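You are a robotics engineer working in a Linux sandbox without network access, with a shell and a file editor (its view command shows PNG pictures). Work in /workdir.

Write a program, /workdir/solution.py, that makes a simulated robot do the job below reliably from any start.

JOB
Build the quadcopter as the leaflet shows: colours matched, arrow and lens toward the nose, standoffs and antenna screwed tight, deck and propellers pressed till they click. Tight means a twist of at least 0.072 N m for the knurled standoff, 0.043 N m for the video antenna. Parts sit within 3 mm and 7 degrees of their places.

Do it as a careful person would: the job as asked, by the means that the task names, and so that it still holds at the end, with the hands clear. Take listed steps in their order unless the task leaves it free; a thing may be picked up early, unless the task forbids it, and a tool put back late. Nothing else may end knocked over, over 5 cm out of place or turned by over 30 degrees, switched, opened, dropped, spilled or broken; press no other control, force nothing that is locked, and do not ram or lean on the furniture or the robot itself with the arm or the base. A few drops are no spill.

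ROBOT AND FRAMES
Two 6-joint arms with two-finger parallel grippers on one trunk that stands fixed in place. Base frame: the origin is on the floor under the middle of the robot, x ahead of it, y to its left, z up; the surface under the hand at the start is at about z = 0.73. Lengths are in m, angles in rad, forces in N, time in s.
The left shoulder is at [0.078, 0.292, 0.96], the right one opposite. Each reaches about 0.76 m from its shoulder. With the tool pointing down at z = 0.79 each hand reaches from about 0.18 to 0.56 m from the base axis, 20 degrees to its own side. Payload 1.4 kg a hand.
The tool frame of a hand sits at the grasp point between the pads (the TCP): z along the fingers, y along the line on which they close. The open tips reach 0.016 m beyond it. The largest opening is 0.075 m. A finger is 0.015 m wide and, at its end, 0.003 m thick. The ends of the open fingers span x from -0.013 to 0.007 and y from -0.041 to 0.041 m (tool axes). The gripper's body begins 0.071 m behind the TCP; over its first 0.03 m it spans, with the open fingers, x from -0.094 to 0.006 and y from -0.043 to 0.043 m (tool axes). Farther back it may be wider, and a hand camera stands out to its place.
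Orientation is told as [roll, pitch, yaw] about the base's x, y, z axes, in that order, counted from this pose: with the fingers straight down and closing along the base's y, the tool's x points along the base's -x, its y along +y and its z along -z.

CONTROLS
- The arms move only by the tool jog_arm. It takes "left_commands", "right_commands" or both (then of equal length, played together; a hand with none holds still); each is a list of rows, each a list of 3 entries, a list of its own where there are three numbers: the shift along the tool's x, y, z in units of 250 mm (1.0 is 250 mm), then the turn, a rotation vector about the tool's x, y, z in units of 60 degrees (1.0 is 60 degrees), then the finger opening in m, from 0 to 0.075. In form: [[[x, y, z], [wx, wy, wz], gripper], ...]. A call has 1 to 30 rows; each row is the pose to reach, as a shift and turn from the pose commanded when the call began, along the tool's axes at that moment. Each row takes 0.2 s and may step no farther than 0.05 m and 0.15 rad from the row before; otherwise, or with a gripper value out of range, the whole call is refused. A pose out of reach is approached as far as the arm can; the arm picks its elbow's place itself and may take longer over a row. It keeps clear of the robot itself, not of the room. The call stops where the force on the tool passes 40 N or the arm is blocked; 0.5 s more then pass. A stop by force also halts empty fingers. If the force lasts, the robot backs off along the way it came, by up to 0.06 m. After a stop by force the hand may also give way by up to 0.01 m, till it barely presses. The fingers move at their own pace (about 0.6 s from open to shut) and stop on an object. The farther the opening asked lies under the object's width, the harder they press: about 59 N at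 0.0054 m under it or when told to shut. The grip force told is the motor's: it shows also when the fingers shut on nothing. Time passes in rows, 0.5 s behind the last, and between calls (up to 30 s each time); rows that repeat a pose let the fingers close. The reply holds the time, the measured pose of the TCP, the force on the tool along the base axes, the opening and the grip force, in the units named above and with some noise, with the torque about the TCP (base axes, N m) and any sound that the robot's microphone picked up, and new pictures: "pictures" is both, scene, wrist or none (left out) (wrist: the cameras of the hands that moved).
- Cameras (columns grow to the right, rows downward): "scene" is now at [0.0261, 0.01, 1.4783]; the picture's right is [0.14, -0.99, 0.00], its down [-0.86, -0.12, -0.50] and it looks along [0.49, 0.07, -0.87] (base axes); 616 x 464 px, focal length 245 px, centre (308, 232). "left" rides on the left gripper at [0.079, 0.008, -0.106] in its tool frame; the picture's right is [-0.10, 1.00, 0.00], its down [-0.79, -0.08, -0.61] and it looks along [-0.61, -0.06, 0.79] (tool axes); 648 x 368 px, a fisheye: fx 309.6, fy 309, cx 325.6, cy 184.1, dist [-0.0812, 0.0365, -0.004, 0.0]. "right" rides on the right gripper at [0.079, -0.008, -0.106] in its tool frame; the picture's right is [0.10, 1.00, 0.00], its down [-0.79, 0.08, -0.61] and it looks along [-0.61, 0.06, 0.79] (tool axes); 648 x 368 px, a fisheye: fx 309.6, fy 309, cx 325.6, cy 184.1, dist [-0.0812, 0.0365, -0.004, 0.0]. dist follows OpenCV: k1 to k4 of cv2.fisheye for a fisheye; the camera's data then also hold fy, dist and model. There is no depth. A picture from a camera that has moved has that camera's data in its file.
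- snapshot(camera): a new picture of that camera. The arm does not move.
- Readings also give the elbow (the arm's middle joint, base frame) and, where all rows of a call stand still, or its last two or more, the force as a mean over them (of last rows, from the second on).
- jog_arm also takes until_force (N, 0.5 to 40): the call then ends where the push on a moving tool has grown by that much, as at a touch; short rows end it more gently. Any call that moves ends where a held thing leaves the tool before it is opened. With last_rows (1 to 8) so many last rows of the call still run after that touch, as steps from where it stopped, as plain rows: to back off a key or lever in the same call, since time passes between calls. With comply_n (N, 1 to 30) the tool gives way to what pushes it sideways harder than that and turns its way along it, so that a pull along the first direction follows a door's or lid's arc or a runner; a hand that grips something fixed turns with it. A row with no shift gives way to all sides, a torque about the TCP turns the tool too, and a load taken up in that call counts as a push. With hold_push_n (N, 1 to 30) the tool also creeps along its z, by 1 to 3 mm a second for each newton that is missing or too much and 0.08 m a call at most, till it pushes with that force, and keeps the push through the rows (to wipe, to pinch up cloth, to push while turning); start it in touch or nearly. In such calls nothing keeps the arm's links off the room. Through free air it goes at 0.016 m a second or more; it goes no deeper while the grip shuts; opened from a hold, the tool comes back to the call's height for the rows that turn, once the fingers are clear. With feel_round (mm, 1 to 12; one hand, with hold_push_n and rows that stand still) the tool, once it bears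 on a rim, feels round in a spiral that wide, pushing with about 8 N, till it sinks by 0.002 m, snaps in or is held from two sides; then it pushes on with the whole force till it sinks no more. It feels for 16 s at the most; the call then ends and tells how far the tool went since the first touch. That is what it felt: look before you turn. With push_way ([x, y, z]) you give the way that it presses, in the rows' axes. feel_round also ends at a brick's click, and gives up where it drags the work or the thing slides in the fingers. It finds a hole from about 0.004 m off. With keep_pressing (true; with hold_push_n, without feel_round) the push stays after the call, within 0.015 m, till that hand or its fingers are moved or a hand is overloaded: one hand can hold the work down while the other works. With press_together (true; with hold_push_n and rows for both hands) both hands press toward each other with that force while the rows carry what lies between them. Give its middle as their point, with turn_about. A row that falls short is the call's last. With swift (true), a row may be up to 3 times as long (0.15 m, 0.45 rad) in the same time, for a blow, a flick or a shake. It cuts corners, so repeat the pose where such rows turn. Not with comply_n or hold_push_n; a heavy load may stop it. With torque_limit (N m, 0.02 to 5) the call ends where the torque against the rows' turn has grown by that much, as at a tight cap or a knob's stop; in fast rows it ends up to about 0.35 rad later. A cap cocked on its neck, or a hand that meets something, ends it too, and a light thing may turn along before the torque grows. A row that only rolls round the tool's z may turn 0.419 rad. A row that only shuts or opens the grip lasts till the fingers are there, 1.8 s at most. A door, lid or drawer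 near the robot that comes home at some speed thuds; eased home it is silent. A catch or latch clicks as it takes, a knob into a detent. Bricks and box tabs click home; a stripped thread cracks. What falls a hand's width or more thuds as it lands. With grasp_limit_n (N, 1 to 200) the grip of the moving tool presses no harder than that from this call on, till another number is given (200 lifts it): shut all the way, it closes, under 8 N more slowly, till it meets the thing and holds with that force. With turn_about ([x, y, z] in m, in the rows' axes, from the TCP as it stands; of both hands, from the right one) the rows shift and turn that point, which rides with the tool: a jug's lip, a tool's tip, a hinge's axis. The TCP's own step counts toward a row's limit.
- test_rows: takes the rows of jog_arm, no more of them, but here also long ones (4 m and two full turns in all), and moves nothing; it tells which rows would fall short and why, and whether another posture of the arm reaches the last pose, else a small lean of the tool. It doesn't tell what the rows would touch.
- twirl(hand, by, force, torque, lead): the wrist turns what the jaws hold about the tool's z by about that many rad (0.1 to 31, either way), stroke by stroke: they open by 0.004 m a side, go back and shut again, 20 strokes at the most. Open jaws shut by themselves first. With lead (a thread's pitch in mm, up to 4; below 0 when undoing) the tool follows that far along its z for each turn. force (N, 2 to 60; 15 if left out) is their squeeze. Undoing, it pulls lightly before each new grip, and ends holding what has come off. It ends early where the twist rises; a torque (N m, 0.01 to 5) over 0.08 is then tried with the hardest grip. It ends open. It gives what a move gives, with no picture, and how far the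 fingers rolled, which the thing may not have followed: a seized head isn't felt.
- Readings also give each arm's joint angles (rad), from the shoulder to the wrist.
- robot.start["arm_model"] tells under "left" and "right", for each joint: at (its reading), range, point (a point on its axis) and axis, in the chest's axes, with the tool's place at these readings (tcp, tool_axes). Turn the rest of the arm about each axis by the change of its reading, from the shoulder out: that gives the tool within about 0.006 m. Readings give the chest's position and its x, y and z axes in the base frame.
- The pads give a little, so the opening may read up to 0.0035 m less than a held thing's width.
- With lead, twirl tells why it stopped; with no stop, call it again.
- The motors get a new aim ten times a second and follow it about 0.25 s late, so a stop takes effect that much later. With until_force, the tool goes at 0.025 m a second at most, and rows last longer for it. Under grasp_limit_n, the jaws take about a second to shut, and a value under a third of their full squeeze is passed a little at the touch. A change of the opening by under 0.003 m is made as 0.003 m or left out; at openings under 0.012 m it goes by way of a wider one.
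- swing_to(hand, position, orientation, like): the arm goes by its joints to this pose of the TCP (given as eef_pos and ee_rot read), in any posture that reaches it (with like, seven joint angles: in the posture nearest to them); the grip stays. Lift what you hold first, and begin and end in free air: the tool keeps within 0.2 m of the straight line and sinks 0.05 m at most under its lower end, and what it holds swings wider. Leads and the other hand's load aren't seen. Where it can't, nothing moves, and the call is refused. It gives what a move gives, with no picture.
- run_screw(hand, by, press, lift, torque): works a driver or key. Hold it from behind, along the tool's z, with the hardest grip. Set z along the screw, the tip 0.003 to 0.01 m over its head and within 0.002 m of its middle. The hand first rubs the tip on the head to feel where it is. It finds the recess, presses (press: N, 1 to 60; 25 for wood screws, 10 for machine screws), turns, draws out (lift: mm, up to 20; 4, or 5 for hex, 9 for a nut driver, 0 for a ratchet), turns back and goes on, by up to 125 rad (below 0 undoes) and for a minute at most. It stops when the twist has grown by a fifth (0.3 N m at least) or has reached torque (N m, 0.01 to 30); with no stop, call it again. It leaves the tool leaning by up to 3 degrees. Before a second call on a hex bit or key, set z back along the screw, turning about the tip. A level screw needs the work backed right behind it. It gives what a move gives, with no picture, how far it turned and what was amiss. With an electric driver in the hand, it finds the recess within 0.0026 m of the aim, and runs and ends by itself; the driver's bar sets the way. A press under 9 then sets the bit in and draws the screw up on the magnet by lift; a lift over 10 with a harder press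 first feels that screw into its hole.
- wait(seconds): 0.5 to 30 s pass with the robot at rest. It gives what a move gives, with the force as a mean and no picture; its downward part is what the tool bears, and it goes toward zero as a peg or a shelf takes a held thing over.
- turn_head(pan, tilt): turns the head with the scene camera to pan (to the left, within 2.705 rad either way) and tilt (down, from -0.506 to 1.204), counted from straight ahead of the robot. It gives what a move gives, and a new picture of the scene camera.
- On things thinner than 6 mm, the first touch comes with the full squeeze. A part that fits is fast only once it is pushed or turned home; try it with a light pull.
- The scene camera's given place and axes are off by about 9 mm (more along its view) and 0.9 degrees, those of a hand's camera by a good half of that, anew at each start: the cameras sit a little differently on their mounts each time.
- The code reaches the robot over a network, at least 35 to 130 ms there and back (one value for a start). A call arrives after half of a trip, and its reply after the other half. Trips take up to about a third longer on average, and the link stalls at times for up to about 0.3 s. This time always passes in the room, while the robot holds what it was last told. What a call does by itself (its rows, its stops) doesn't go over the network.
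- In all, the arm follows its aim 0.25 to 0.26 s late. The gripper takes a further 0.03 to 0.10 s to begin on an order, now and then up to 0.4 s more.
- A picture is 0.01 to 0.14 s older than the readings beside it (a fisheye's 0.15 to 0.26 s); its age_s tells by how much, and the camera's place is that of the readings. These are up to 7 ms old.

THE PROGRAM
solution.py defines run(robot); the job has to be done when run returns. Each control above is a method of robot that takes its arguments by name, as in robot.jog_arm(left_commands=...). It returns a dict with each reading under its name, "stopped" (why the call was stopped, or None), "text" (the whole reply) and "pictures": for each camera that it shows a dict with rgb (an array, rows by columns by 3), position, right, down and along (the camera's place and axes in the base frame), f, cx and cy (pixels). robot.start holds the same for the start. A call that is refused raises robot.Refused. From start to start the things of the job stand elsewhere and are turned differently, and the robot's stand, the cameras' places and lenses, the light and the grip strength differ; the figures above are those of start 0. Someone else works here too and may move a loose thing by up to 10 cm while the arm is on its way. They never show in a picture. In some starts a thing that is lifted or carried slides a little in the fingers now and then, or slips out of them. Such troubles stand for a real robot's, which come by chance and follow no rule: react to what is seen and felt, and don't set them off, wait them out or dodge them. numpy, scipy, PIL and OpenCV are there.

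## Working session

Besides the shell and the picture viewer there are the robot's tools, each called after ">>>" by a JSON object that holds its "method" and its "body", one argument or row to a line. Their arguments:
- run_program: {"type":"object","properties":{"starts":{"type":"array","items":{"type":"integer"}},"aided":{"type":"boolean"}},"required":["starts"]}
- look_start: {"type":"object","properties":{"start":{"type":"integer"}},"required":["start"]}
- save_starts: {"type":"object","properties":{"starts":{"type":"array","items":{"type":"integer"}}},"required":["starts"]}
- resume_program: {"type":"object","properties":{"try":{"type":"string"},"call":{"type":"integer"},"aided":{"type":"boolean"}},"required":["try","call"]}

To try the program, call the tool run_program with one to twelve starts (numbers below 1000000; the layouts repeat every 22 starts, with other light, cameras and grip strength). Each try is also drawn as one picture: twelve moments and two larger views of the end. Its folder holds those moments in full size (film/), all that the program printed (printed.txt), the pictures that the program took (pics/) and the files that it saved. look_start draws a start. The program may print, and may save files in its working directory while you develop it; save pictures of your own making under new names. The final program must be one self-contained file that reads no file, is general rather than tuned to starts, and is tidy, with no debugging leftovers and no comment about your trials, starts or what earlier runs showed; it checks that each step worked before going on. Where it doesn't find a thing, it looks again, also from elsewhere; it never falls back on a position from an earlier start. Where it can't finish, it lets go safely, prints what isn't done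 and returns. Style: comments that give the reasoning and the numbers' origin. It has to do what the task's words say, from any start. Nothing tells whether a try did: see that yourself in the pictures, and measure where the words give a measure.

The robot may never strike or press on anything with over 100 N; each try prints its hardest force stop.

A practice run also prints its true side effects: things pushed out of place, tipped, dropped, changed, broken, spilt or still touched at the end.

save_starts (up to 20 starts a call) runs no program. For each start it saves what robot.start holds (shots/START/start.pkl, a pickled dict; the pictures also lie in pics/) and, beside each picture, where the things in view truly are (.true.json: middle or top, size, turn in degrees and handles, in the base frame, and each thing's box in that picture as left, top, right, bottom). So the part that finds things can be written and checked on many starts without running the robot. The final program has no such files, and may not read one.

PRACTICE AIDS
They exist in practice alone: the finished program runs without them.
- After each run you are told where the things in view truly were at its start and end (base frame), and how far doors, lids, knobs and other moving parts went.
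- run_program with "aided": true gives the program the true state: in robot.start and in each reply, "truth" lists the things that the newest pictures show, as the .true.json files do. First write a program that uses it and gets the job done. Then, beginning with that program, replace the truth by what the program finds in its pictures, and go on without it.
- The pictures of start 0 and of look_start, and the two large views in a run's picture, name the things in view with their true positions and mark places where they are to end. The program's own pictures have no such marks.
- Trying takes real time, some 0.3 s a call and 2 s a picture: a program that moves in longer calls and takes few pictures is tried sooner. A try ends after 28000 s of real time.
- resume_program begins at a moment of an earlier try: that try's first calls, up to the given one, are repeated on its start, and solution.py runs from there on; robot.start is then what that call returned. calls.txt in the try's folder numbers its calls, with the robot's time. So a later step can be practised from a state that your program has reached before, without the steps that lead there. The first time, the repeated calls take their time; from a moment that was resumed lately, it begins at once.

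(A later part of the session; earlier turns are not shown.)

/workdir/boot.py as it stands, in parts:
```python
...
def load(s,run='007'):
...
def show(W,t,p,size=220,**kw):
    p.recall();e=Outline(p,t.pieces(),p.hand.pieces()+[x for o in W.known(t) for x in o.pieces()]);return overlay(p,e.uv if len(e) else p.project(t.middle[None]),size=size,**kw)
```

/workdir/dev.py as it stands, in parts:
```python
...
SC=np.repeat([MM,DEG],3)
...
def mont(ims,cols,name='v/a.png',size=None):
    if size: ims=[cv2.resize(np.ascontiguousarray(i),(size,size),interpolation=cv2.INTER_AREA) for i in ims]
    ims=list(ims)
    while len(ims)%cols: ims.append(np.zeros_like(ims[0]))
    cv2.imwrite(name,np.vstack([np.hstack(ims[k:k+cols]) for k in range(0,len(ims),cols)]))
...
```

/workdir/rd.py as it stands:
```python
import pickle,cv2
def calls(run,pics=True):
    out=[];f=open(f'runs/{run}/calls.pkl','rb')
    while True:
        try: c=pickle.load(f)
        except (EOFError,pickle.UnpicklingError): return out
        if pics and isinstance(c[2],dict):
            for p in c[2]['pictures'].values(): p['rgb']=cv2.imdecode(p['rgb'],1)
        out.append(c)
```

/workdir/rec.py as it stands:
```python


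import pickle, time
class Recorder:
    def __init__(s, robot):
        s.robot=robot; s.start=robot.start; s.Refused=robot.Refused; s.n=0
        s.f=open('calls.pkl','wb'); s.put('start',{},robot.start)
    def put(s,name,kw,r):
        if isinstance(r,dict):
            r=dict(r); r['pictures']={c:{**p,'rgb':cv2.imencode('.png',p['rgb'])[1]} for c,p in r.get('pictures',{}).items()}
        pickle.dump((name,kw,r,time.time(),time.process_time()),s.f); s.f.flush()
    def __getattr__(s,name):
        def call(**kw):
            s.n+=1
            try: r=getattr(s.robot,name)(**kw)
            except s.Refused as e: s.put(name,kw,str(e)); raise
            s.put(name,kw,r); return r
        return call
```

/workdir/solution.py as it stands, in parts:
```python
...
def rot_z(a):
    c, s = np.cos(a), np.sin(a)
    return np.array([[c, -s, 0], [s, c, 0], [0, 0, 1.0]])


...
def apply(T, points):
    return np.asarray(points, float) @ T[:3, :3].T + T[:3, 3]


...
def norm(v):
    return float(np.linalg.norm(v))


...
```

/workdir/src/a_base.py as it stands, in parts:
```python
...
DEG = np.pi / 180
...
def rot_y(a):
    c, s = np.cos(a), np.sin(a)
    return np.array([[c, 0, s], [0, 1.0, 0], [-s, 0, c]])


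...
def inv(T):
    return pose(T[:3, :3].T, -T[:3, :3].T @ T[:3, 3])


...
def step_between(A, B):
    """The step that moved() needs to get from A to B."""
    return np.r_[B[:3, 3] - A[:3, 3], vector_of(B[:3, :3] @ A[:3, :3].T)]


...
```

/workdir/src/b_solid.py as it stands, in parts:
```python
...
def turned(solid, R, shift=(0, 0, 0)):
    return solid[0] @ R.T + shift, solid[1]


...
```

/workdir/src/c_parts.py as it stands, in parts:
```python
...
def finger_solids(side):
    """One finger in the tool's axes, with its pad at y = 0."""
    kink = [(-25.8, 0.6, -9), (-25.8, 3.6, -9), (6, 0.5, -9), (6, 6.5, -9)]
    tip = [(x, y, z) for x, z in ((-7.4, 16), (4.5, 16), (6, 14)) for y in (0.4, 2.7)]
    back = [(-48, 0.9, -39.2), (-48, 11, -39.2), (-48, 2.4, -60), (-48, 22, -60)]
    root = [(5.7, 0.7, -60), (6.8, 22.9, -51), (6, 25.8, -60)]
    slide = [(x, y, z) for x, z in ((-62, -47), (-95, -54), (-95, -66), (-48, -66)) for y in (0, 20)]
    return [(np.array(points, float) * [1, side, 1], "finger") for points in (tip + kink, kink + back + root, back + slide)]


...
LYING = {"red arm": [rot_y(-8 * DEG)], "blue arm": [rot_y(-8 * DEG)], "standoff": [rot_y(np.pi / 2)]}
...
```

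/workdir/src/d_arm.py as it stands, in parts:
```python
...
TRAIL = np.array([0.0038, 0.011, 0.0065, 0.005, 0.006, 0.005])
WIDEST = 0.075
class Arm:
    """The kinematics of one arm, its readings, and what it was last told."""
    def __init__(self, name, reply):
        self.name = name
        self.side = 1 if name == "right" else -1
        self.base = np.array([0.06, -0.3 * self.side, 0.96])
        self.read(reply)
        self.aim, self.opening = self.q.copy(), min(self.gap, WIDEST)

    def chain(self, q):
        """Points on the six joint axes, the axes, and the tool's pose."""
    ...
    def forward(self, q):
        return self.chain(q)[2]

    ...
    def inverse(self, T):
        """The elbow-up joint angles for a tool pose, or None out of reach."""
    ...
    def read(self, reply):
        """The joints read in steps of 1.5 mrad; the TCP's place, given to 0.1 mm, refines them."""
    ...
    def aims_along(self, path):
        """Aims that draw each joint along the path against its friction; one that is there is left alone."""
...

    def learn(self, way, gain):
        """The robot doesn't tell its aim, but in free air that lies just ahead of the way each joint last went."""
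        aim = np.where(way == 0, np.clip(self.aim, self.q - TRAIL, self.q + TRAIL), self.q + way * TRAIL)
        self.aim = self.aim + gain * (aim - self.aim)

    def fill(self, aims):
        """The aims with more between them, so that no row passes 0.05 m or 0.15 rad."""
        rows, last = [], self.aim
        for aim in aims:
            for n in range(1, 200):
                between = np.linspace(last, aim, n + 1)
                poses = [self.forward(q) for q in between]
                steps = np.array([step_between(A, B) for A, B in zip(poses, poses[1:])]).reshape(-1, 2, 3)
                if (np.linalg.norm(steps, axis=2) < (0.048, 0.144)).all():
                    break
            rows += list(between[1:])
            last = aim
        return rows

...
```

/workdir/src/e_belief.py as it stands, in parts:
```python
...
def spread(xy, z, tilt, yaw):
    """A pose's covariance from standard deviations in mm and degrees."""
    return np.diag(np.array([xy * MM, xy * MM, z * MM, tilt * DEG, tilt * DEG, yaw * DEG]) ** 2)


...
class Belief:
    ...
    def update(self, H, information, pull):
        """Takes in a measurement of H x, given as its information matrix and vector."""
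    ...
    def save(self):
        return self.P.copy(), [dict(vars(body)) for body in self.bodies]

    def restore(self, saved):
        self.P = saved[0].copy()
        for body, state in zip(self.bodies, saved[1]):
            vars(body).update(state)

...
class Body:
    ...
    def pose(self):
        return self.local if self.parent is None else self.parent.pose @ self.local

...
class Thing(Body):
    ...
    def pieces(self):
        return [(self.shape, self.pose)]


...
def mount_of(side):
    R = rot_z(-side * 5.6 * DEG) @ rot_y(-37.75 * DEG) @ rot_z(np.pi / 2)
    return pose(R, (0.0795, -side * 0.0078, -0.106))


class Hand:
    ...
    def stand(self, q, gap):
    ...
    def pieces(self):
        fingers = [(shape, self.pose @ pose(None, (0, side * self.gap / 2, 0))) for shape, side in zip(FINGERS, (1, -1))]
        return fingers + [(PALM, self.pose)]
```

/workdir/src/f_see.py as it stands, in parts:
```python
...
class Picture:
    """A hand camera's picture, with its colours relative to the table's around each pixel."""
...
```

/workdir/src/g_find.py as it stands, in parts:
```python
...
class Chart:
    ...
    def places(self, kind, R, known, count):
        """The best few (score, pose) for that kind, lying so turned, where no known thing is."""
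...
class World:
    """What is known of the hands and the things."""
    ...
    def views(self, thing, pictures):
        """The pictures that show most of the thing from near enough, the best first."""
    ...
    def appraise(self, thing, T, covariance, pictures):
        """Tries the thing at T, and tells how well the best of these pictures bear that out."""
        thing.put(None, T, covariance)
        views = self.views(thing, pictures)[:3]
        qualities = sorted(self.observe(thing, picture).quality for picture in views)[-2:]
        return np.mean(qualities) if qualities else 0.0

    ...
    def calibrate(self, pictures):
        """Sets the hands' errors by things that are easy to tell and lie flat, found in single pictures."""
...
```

```bash
cd /workdir && ./py kerr.py; cat > t3.py <<'E'
exec(open('dev.py').read())
O=pickle.load(open('v/cam0.pkl','rb'));O.update(pickle.load(open('v/cam1.pkl','rb')))
for j in(0,1):
  M=np.array([step_between(mount_of(2*j-1),O[s,j][4])/SC for s in range(12)]);print(M.mean(0),M.std(0))
for s in range(4):
  C=calls(f'007_start{s}',False)
  for n,sd in(('left',-1),('right',1)):
    a=Arm(n,C[0][2]);p=C[0][2]['pictures'][n];T=pose(np.c_[p['right'],p['down'],p['along']],p['position']);print(s,n,(step_between(mount_of(sd),inv(a.forward(a.q))@T)/SC),p['f'],p['fy'],p['cx'],p['cy'],p['dist'])
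  print(C[0][2]['chest position'],C[0][2]['chest axes'])
E
./py t3.py
```

```text
005_start12 right 39 dq [-0.2  0.3 -0.  -0.1 -0.3  1.3] mount [11.5 -0.3 -5.1  0.1 -0.1  0.1] 
   mad before [ 1.7  6.1 10.4  0.3  0.9  1. ] after [0.4 0.6 0.9 0.3 0.2 0.3] p90 [1.  1.3 2.2 1.  1.2 0.7]
005_start12 left 16 dq [ 0.1 -0.6  1.3 -2.2  0.  -2. ] mount [-4.2  0.5 -3.9  0.2 -0.1  0.1] 
   mad before [4.2 6.7 1.4 1.3 0.9 1.8] after [0.4 0.4 0.7 0.5 0.5 0.5] p90 [1.  0.8 2.7 1.9 1.2 0.8]
005_start34 right 39 dq [-0.3  0.1  0.1 -0.  -0.3  1.4] mount [ 3.4  6.8 -6.1  0.1  0.  -0. ] 
   mad before [7.6 1.6 6.4 0.4 0.7 0.9] after [0.2 0.5 0.6 0.3 0.2 0.2] p90 [0.8 1.4 2.  0.9 0.8 0.7]
005_start34 left 15 dq [ 0.2 -0.6  1.4 -2.4  0.1 -2.4] mount [-0.2  1.9 -5.7 -0.4  0.2  0.1] 
   mad before [5.7 4.1 4.1 0.9 0.9 2.5] after [0.5 0.4 0.5 0.6 0.4 0.4] p90 [1.  1.1 3.  2.2 1.4 0.7]
005_start56 right 39 dq [-0.2  0.2  0.1 -0.2 -0.4  2. ] mount [10.5  3.1 -4.5 -0.7 -0.3  0. ] 
   mad before [7.8 4.8 8.9 0.5 0.5 2. ] after [0.3 0.7 0.8 0.3 0.2 0.2] p90 [1.  1.2 2.4 1.5 0.7 0.6]
005_start56 left 15 dq [ 0.2 -0.5  1.5 -2.4  0.1 -1.5] mount [ 2.3 -1.8 -8.9 -0.   0.2  0.1] 
   mad before [2.6 4.2 8.1 0.8 0.8 1.4] after [0.5 0.5 0.4 0.6 0.4 0.3] p90 [1.2 1.1 6.1 1.2 1.  0.7]
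[-0.53  0.71  1.    0.08 -0.52  0.11] [3.14 3.53 4.24 0.3  0.29 0.17]
[-0.57 -1.27 -0.37 -0.13 -0.45 -0.36] [3.74 2.26 2.69 0.12 0.18 0.28]
0 left [ 0.06 -0.39 -0.17  0.03 -0.01 -0.02] 309.6 309.0 325.6 184.1 [-0.08  0.04 -0.    0.  ]
0 right [-0.23 -0.19 -0.82  0.01 -0.01  0.01] 309.6 309.0 325.6 184.1 [-0.08  0.04 -0.    0.  ]
[-0.0001, 0.0002, 0.9601] [[1.0, -0.0002, 0.0], [0.0002, 1.0, 0.0], [0.0, 0.0, 1.0]]
1 left [ 0.22 -0.78  0.22 -0.11  0.03  0.04] 309.6 309.0 325.6 184.1 [-0.08  0.04 -0.    0.  ]
1 right [-0.32 -0.6  -1.02 -0.11 -0.03 -0.1 ] 309.6 309.0 325.6 184.1 [-0.08  0.04 -0.    0.  ]
[0.0001, 0.0, 0.9599] [[1.0, -0.0002, 0.0], [0.0002, 1.0, 0.0], [0.0, 0.0, 1.0]]
2 left [ 1.06  0.08 -0.33 -0.02  0.02 -0.11] 309.6 309.0 325.6 184.1 [-0.08  0.04 -0.    0.  ]
2 right [ 0.43 -0.24 -0.71  0.04 -0.05 -0.07] 309.6 309.0 325.6 184.1 [-0.08  0.04 -0.    0.  ]
[-0.0001, 0.0001, 0.9599] [[1.0, -0.0002, 0.0], [0.0002, 1.0, 0.0], [0.0, 0.0, 1.0]]
3 left [-0.54 -0.77  0.02 -0.02  0.1   0.01] 309.6 309.0 325.6 184.1 [-0.08  0.04 -0.    0.  ]
3 right [-0.8  -0.35 -0.82 -0.04  0.11  0.01] 309.6 309.0 325.6 184.1 [-0.08  0.04 -0.    0.  ]
[0.0001, -0.0001, 0.9601] [[1.0, -0.0002, 0.0], [0.0002, 1.0, 0.0], [0.0, 0.0, 1.0]]
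```

```bash
cd /workdir && python3 - <<'E'
s=open('src/c_parts.py').read()
s=s.replace('''    return [(np.array(points, float) * [1, side, 1], "finger") for points in (tip + kink, kink + back + root, back + slide)]''','''    return [turned((np.array(points, float) * [1, side, 1], "finger"), rot_y(0.5 * DEG), (0.3, 0, 0))
            for points in (tip + kink, kink + back + root, back + slide)]''')
open('src/c_parts.py','w').write(s)
E
cat > t3.py <<'E'
exec(open('boot.py').read())
ims=[]
for s,kinds in((0,('bar','nose camera','stand','rack','antenna','standoff')),(5,('battery','receiver','standoff','deck'))):
  W,pics=load(s);W.calibrate(pics);ch=Chart(pics);print([(h.errors[:6]/DEG).round(1) for h in W.hands])
  for k in kinds:
    t=W.all(k)[0];P=ch.places(k,LYING.get(k,[np.eye(3)])[0],[],5);out=[]
    for i,(sc,T) in enumerate(P):
        sv=W.belief.save();q=W.appraise(t,T,spread(3,3,3,4),pics);out.append('%.2f>%.2f(%.0f,%.0f)'%(sc,q,*T[:2,3]*1e3))
        if i==0: ims+=[show(W,t,p,text=k) for p in W.views(t,pics)[:3]]
        W.belief.restore(sv)
    print(s,k,*out)
mont(ims,6)
E
time ./py t3.py
```

```text
[array([ 1. ,  0.4, -1.3, -0.7,  0.6, -1.5]), array([-1.5,  0. ,  0. ,  2.6, -1.9,  0.4])]
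0 bar 0.92>0.28(401,-630) 0.92>0.29(425,-660) 0.92>0.28(407,-591) 0.92>0.27(446,-615) 0.91>0.26(467,-669)
0 nose camera 0.84>0.56(276,-143) 0.83>0.34(224,258) 0.82>0.31(226,274) 0.82>0.33(224,222) 0.81>0.00(917,532)
0 stand 0.97>0.87(470,-138) 0.92>0.27(407,-588) 0.92>0.28(410,-636) 0.91>0.26(440,-663) 0.91>0.26(377,-612)
0 rack 0.93>0.93(449,-381) 0.92>0.27(410,-615) 0.92>0.27(404,-657) 0.91>0.28(443,-651) 0.91>0.28(383,-588)
0 antenna 0.86>0.71(548,-372) 0.63>0.19(302,564) 0.62>0.11(281,534) 0.61>0.12(266,522) 0.52>0.17(269,-396)
0 standoff 0.94>0.63(340,-270) 0.92>0.68(404,-232) 0.81>0.65(353,-251) 0.80>0.77(516,-49) 0.76>0.76(663,-252)
[array([ 2. , -0.6, -0.2, -3.1,  0.9, -3.4]), array([-1.6, -0.4,  0.9,  2. ,  1. , -1.3])]
5 battery 0.82>0.27(896,390) 0.81>0.28(896,372) 0.81>0.09(896,417) 0.79>0.32(896,354) 0.78>0.00(908,402)
5 receiver 0.77>0.46(557,-105) 0.75>0.54(299,-345) 0.71>0.49(464,-414) 0.70>0.49(485,-375) 0.67>0.49(548,-396)
5 standoff 0.93>0.64(295,-357) 0.91>0.63(476,-376) 0.91>0.68(480,-426) 0.89>0.60(539,-403) 0.81>0.65(310,-340)
5 deck 0.54>0.57(476,-210) 0.47>0.58(485,-192) 0.45>0.29(368,-81) 0.45>0.45(335,-69) 0.41>0.24(278,-54)
real	0m35.524s
user	0m25.704s
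sys	0m5.990s
```

View /workdir/v/a.png

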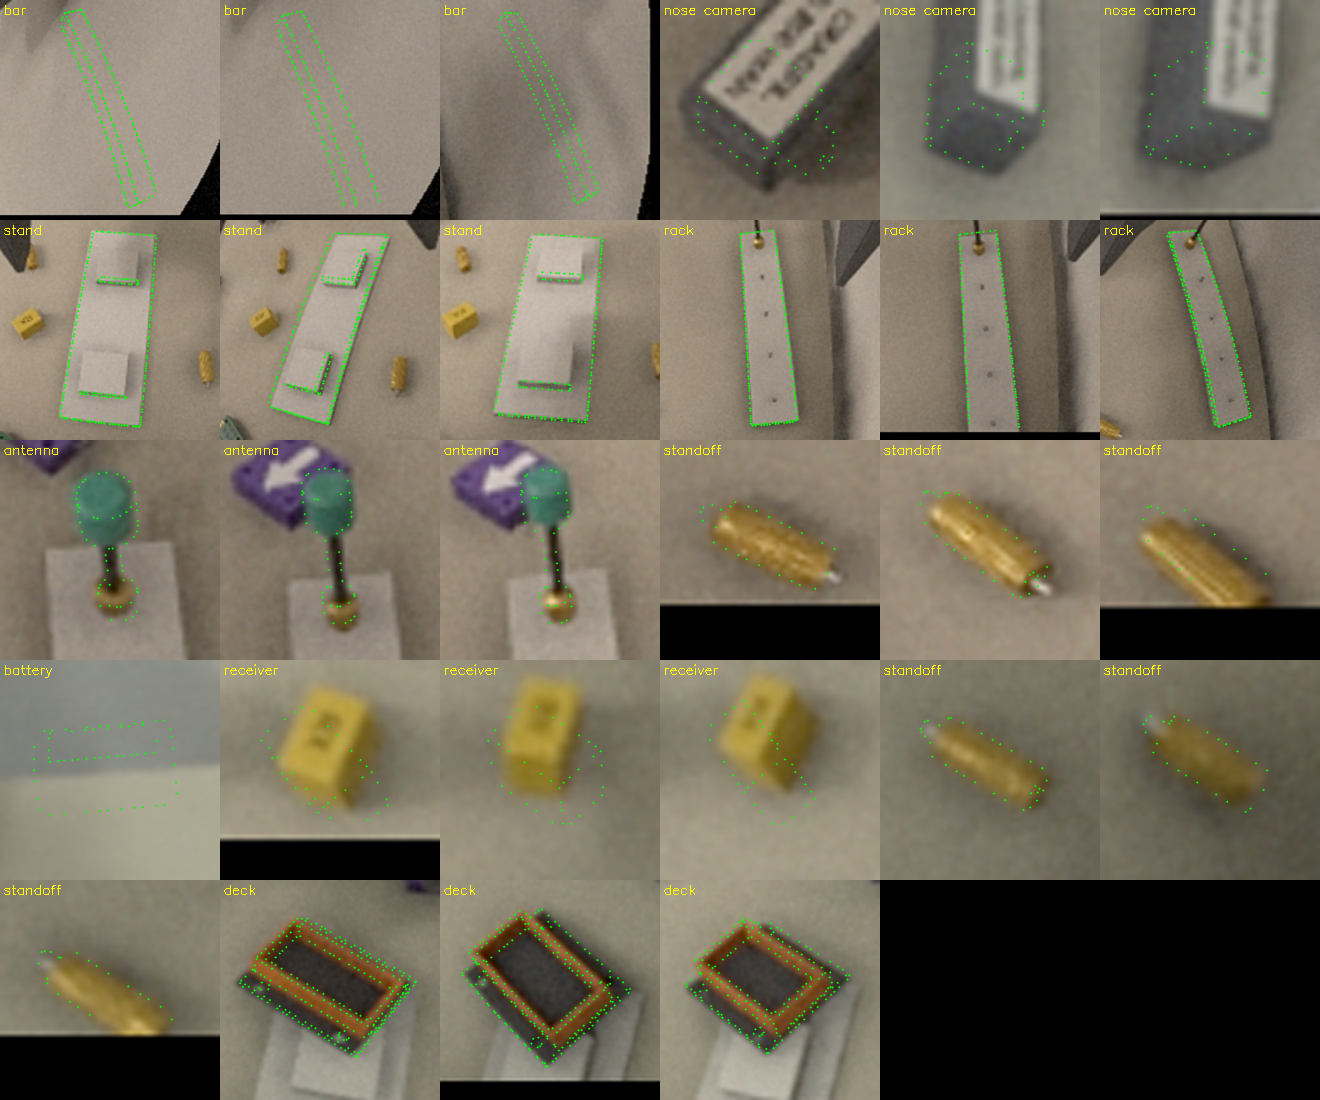

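```bash
cd /workdir && cat > src/j_drive.py <<'E'


# ---------------------------------------------------------------------------
# Moving and looking.
# ---------------------------------------------------------------------------

DOWN = np.diag([-1.0, 1.0, -1.0])  # the tool's axes with the fingers straight down

# The survey's views for either hand: the camera's x and its y to the hand's own side (m), the hand's
# turn to that side and its lean forward (degrees). They keep the hands within 0.39 m of the middle,
# as a wall may stand at the table's edge.
SURVEY = [(0.28, 0.14, 0, 3), (0.15, 0.14, 0, 0), (0.15, 0.32, 0, 0), (0.28, 0.32, 0, 3), (0.46, 0.33, -80, 0),
          (0.38, 0.24, 0, 12), (0.46, 0.20, 80, 0), (0.30, 0.20, 70, 0)]
SURVEY_HEIGHT = 1.06


class Trouble(Exception):
    """A step didn't go as planned; the caller looks again and tries anew."""


class Driver:
    def __init__(self, robot):
        self.robot = robot
        self.world = World([Arm(name, robot.start) for name in ("left", "right")])
        self.hands = self.world.hands

    def note(self, reply):
        for hand in self.hands:
            hand.arm.read(reply)
        self.present()
        return reply

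    def present(self):
        """Sets the belief's hands where they are now, after work on older pictures."""
        for hand in self.hands:
            hand.stand(hand.arm.q, hand.arm.gap)

    def play(self, aims, hold=0, **options):
        """Sends each hand through its aims. The reply tells whether that was cut short."""
        aims = {hand.arm: hand.arm.fill(some) for hand, some in aims.items()}
        n = max(map(len, aims.values())) + hold
        for k in range(0, n, 30):
            part = {arm: (rows + rows[-1:] * n)[k:min(k + 30, n)] for arm, rows in aims.items()}
            commands = {arm.name + "_commands": arm.rows(rows, arm.opening) for arm, rows in part.items()}
            reply = self.note(self.robot.jog_arm(**commands, **options))
            reply["short"] = bool(reply["stopped"]) or "out of reach" in reply["text"]
            for arm, rows in part.items():
                arm.aim = arm.q.copy() if reply["short"] else rows[-1]
                arm.astray |= reply["short"]
            if reply["short"]:
                break
        return reply

    def move(self, paths, hold=1, **options):
        """Takes each hand through free air along its path of joint angles."""
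        before = {hand: [hand.arm.q, *path][-2] for hand, path in paths.items()}
        reply = self.play({hand: hand.arm.aims_along(path) for hand, path in paths.items()}, hold, **options)
        if reply["short"]:
            raise Trouble(reply["stopped"] or "a pose was out of reach")
        if max(norm(path[-1] - before[hand]) for hand, path in paths.items()) > 0.15:
            self.settle()
        for hand, path in paths.items():
            hand.arm.learn(path[-1] - before[hand])

    def settle(self):
        """The arms creep on for up to a second after a long move."""
        for _ in range(4):
            before = [hand.arm.q for hand in self.hands]
            self.note(self.robot.wait(seconds=0.5))
            if max(np.abs(hand.arm.q - q).max() for hand, q in zip(self.hands, before)) < 0.003:
                return

    def shoot(self, hand):
        self.present()
        picture = Picture(hand, self.robot.snapshot(camera=hand.name)["pictures"][hand.name])
        picture.beside = [piece for other in self.hands if other is not hand for piece in other.pieces()]
        return picture

    def survey(self, views):
        pictures = []
        for x, y, turn, lean in views:
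            paths = {}
            for hand in self.hands:
                side = -hand.arm.side
                R = rot_z(side * turn * DEG) @ rot_y(-lean * DEG) @ DOWN
                paths[hand] = [hand.arm.inverse(pose(R, (x, side * y, SURVEY_HEIGHT) - R @ hand.camera.local[:3, 3]))]
            self.move(paths)
            pictures += [self.shoot(hand) for hand in self.hands]
        return pictures
E
python3 - <<'E'
s=open('src/d_arm.py').read()
a=s.index('    def learn(');b=s.index('    def fill(')
s=s[:a]+'''    def learn(self, step):
        """The robot doesn't tell its aim, but in free air that lies just ahead of each joint's last step."""
        aim = np.where(np.abs(step) < 0.003, np.clip(self.aim, self.q - TRAIL, self.q + TRAIL), self.q + np.sign(step) * TRAIL)
        self.aim = self.aim + (1.0 if self.astray else 0.6) * (aim - self.aim)
        self.astray = False

'''+s[b:]
s=s.replace('''min(self.gap, WIDEST)
''','''min(self.gap, WIDEST)
        self.astray = False  # whether the robot has changed its aim by itself
''')
open('src/d_arm.py','w').write(s)
E
cat > ex4.py <<'E'
def run(robot):
    D=Driver(Recorder(robot));D.survey(SURVEY)
E
cat > t3.py <<'E'
exec(open('dev.py').read())
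a=Arm('left',calls('007_start0',False)[0][2])
for x,y,turn,lean in SURVEY:
    R=rot_z(turn*DEG)@rot_y(-lean*DEG)@DOWN;T=pose(R,(x,y,SURVEY_HEIGHT)-R@mount_of(-1)[:3,3]);print(a.inverse(T),T[:3,3],apply(T,[[-.095,.06,-.06],[-.095,-.06,-.06],[.1,0,-.11],[-.139,0,-.166]])[:,1].max())
E
./py t3.py; cat src/*.py rec.py ex4.py > solution.py
```

```text
[0.46 0.4  1.42 1.27 1.59 0.46] [0.36 0.13 0.96] 0.1922
[0.67 0.   1.92 1.21 1.57 0.67] [0.23 0.13 0.95] 0.1922
[-0.06 -0.22  2.12  1.24  1.57 -0.06] [0.23 0.31 0.95] 0.37220000000000003
[-0.04  0.25  1.62  1.22  1.57 -0.04] [0.36 0.31 0.96] 0.37220000000000003
[ 0.22  0.62  1.12  1.41  1.57 -1.18] [0.47 0.25 0.95] 0.3488341031509482
[0.16 0.6  1.05 1.28 1.6  0.15] [0.48 0.23 0.97] 0.2922
[-0.05  0.64  1.08  1.42  1.57  1.35] [0.48 0.28 0.95] 0.4138260382473654
[-0.05  0.07  1.85  1.22  1.57  1.18] [0.33 0.27 0.95] 0.40265508052378074
```

```bash
cd /workdir && sed -i 's/(0.46, 0.33, -80, 0)/(0.44, 0.33, -80, 0)/; s/(0.46, 0.20, 80, 0), (0.30, 0.20, 70, 0)/(0.44, 0.17, 80, 0), (0.29, 0.18, 70, 0)/' src/j_drive.py && ./py t3.py | tail -4; cat src/*.py rec.py ex4.py > solution.py
```

```text
[ 0.23  0.53  1.26  1.35  1.57 -1.16] [0.45 0.25 0.95] 0.3488341031509482
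[0.16 0.6  1.05 1.28 1.6  0.15] [0.48 0.23 0.97] 0.2922
[0.02 0.55 1.23 1.37 1.57 1.42] [0.46 0.25 0.95] 0.38382603824736544
[0.02 0.03 1.89 1.21 1.57 1.25] [0.32 0.25 0.95] 0.3826550805237807
```

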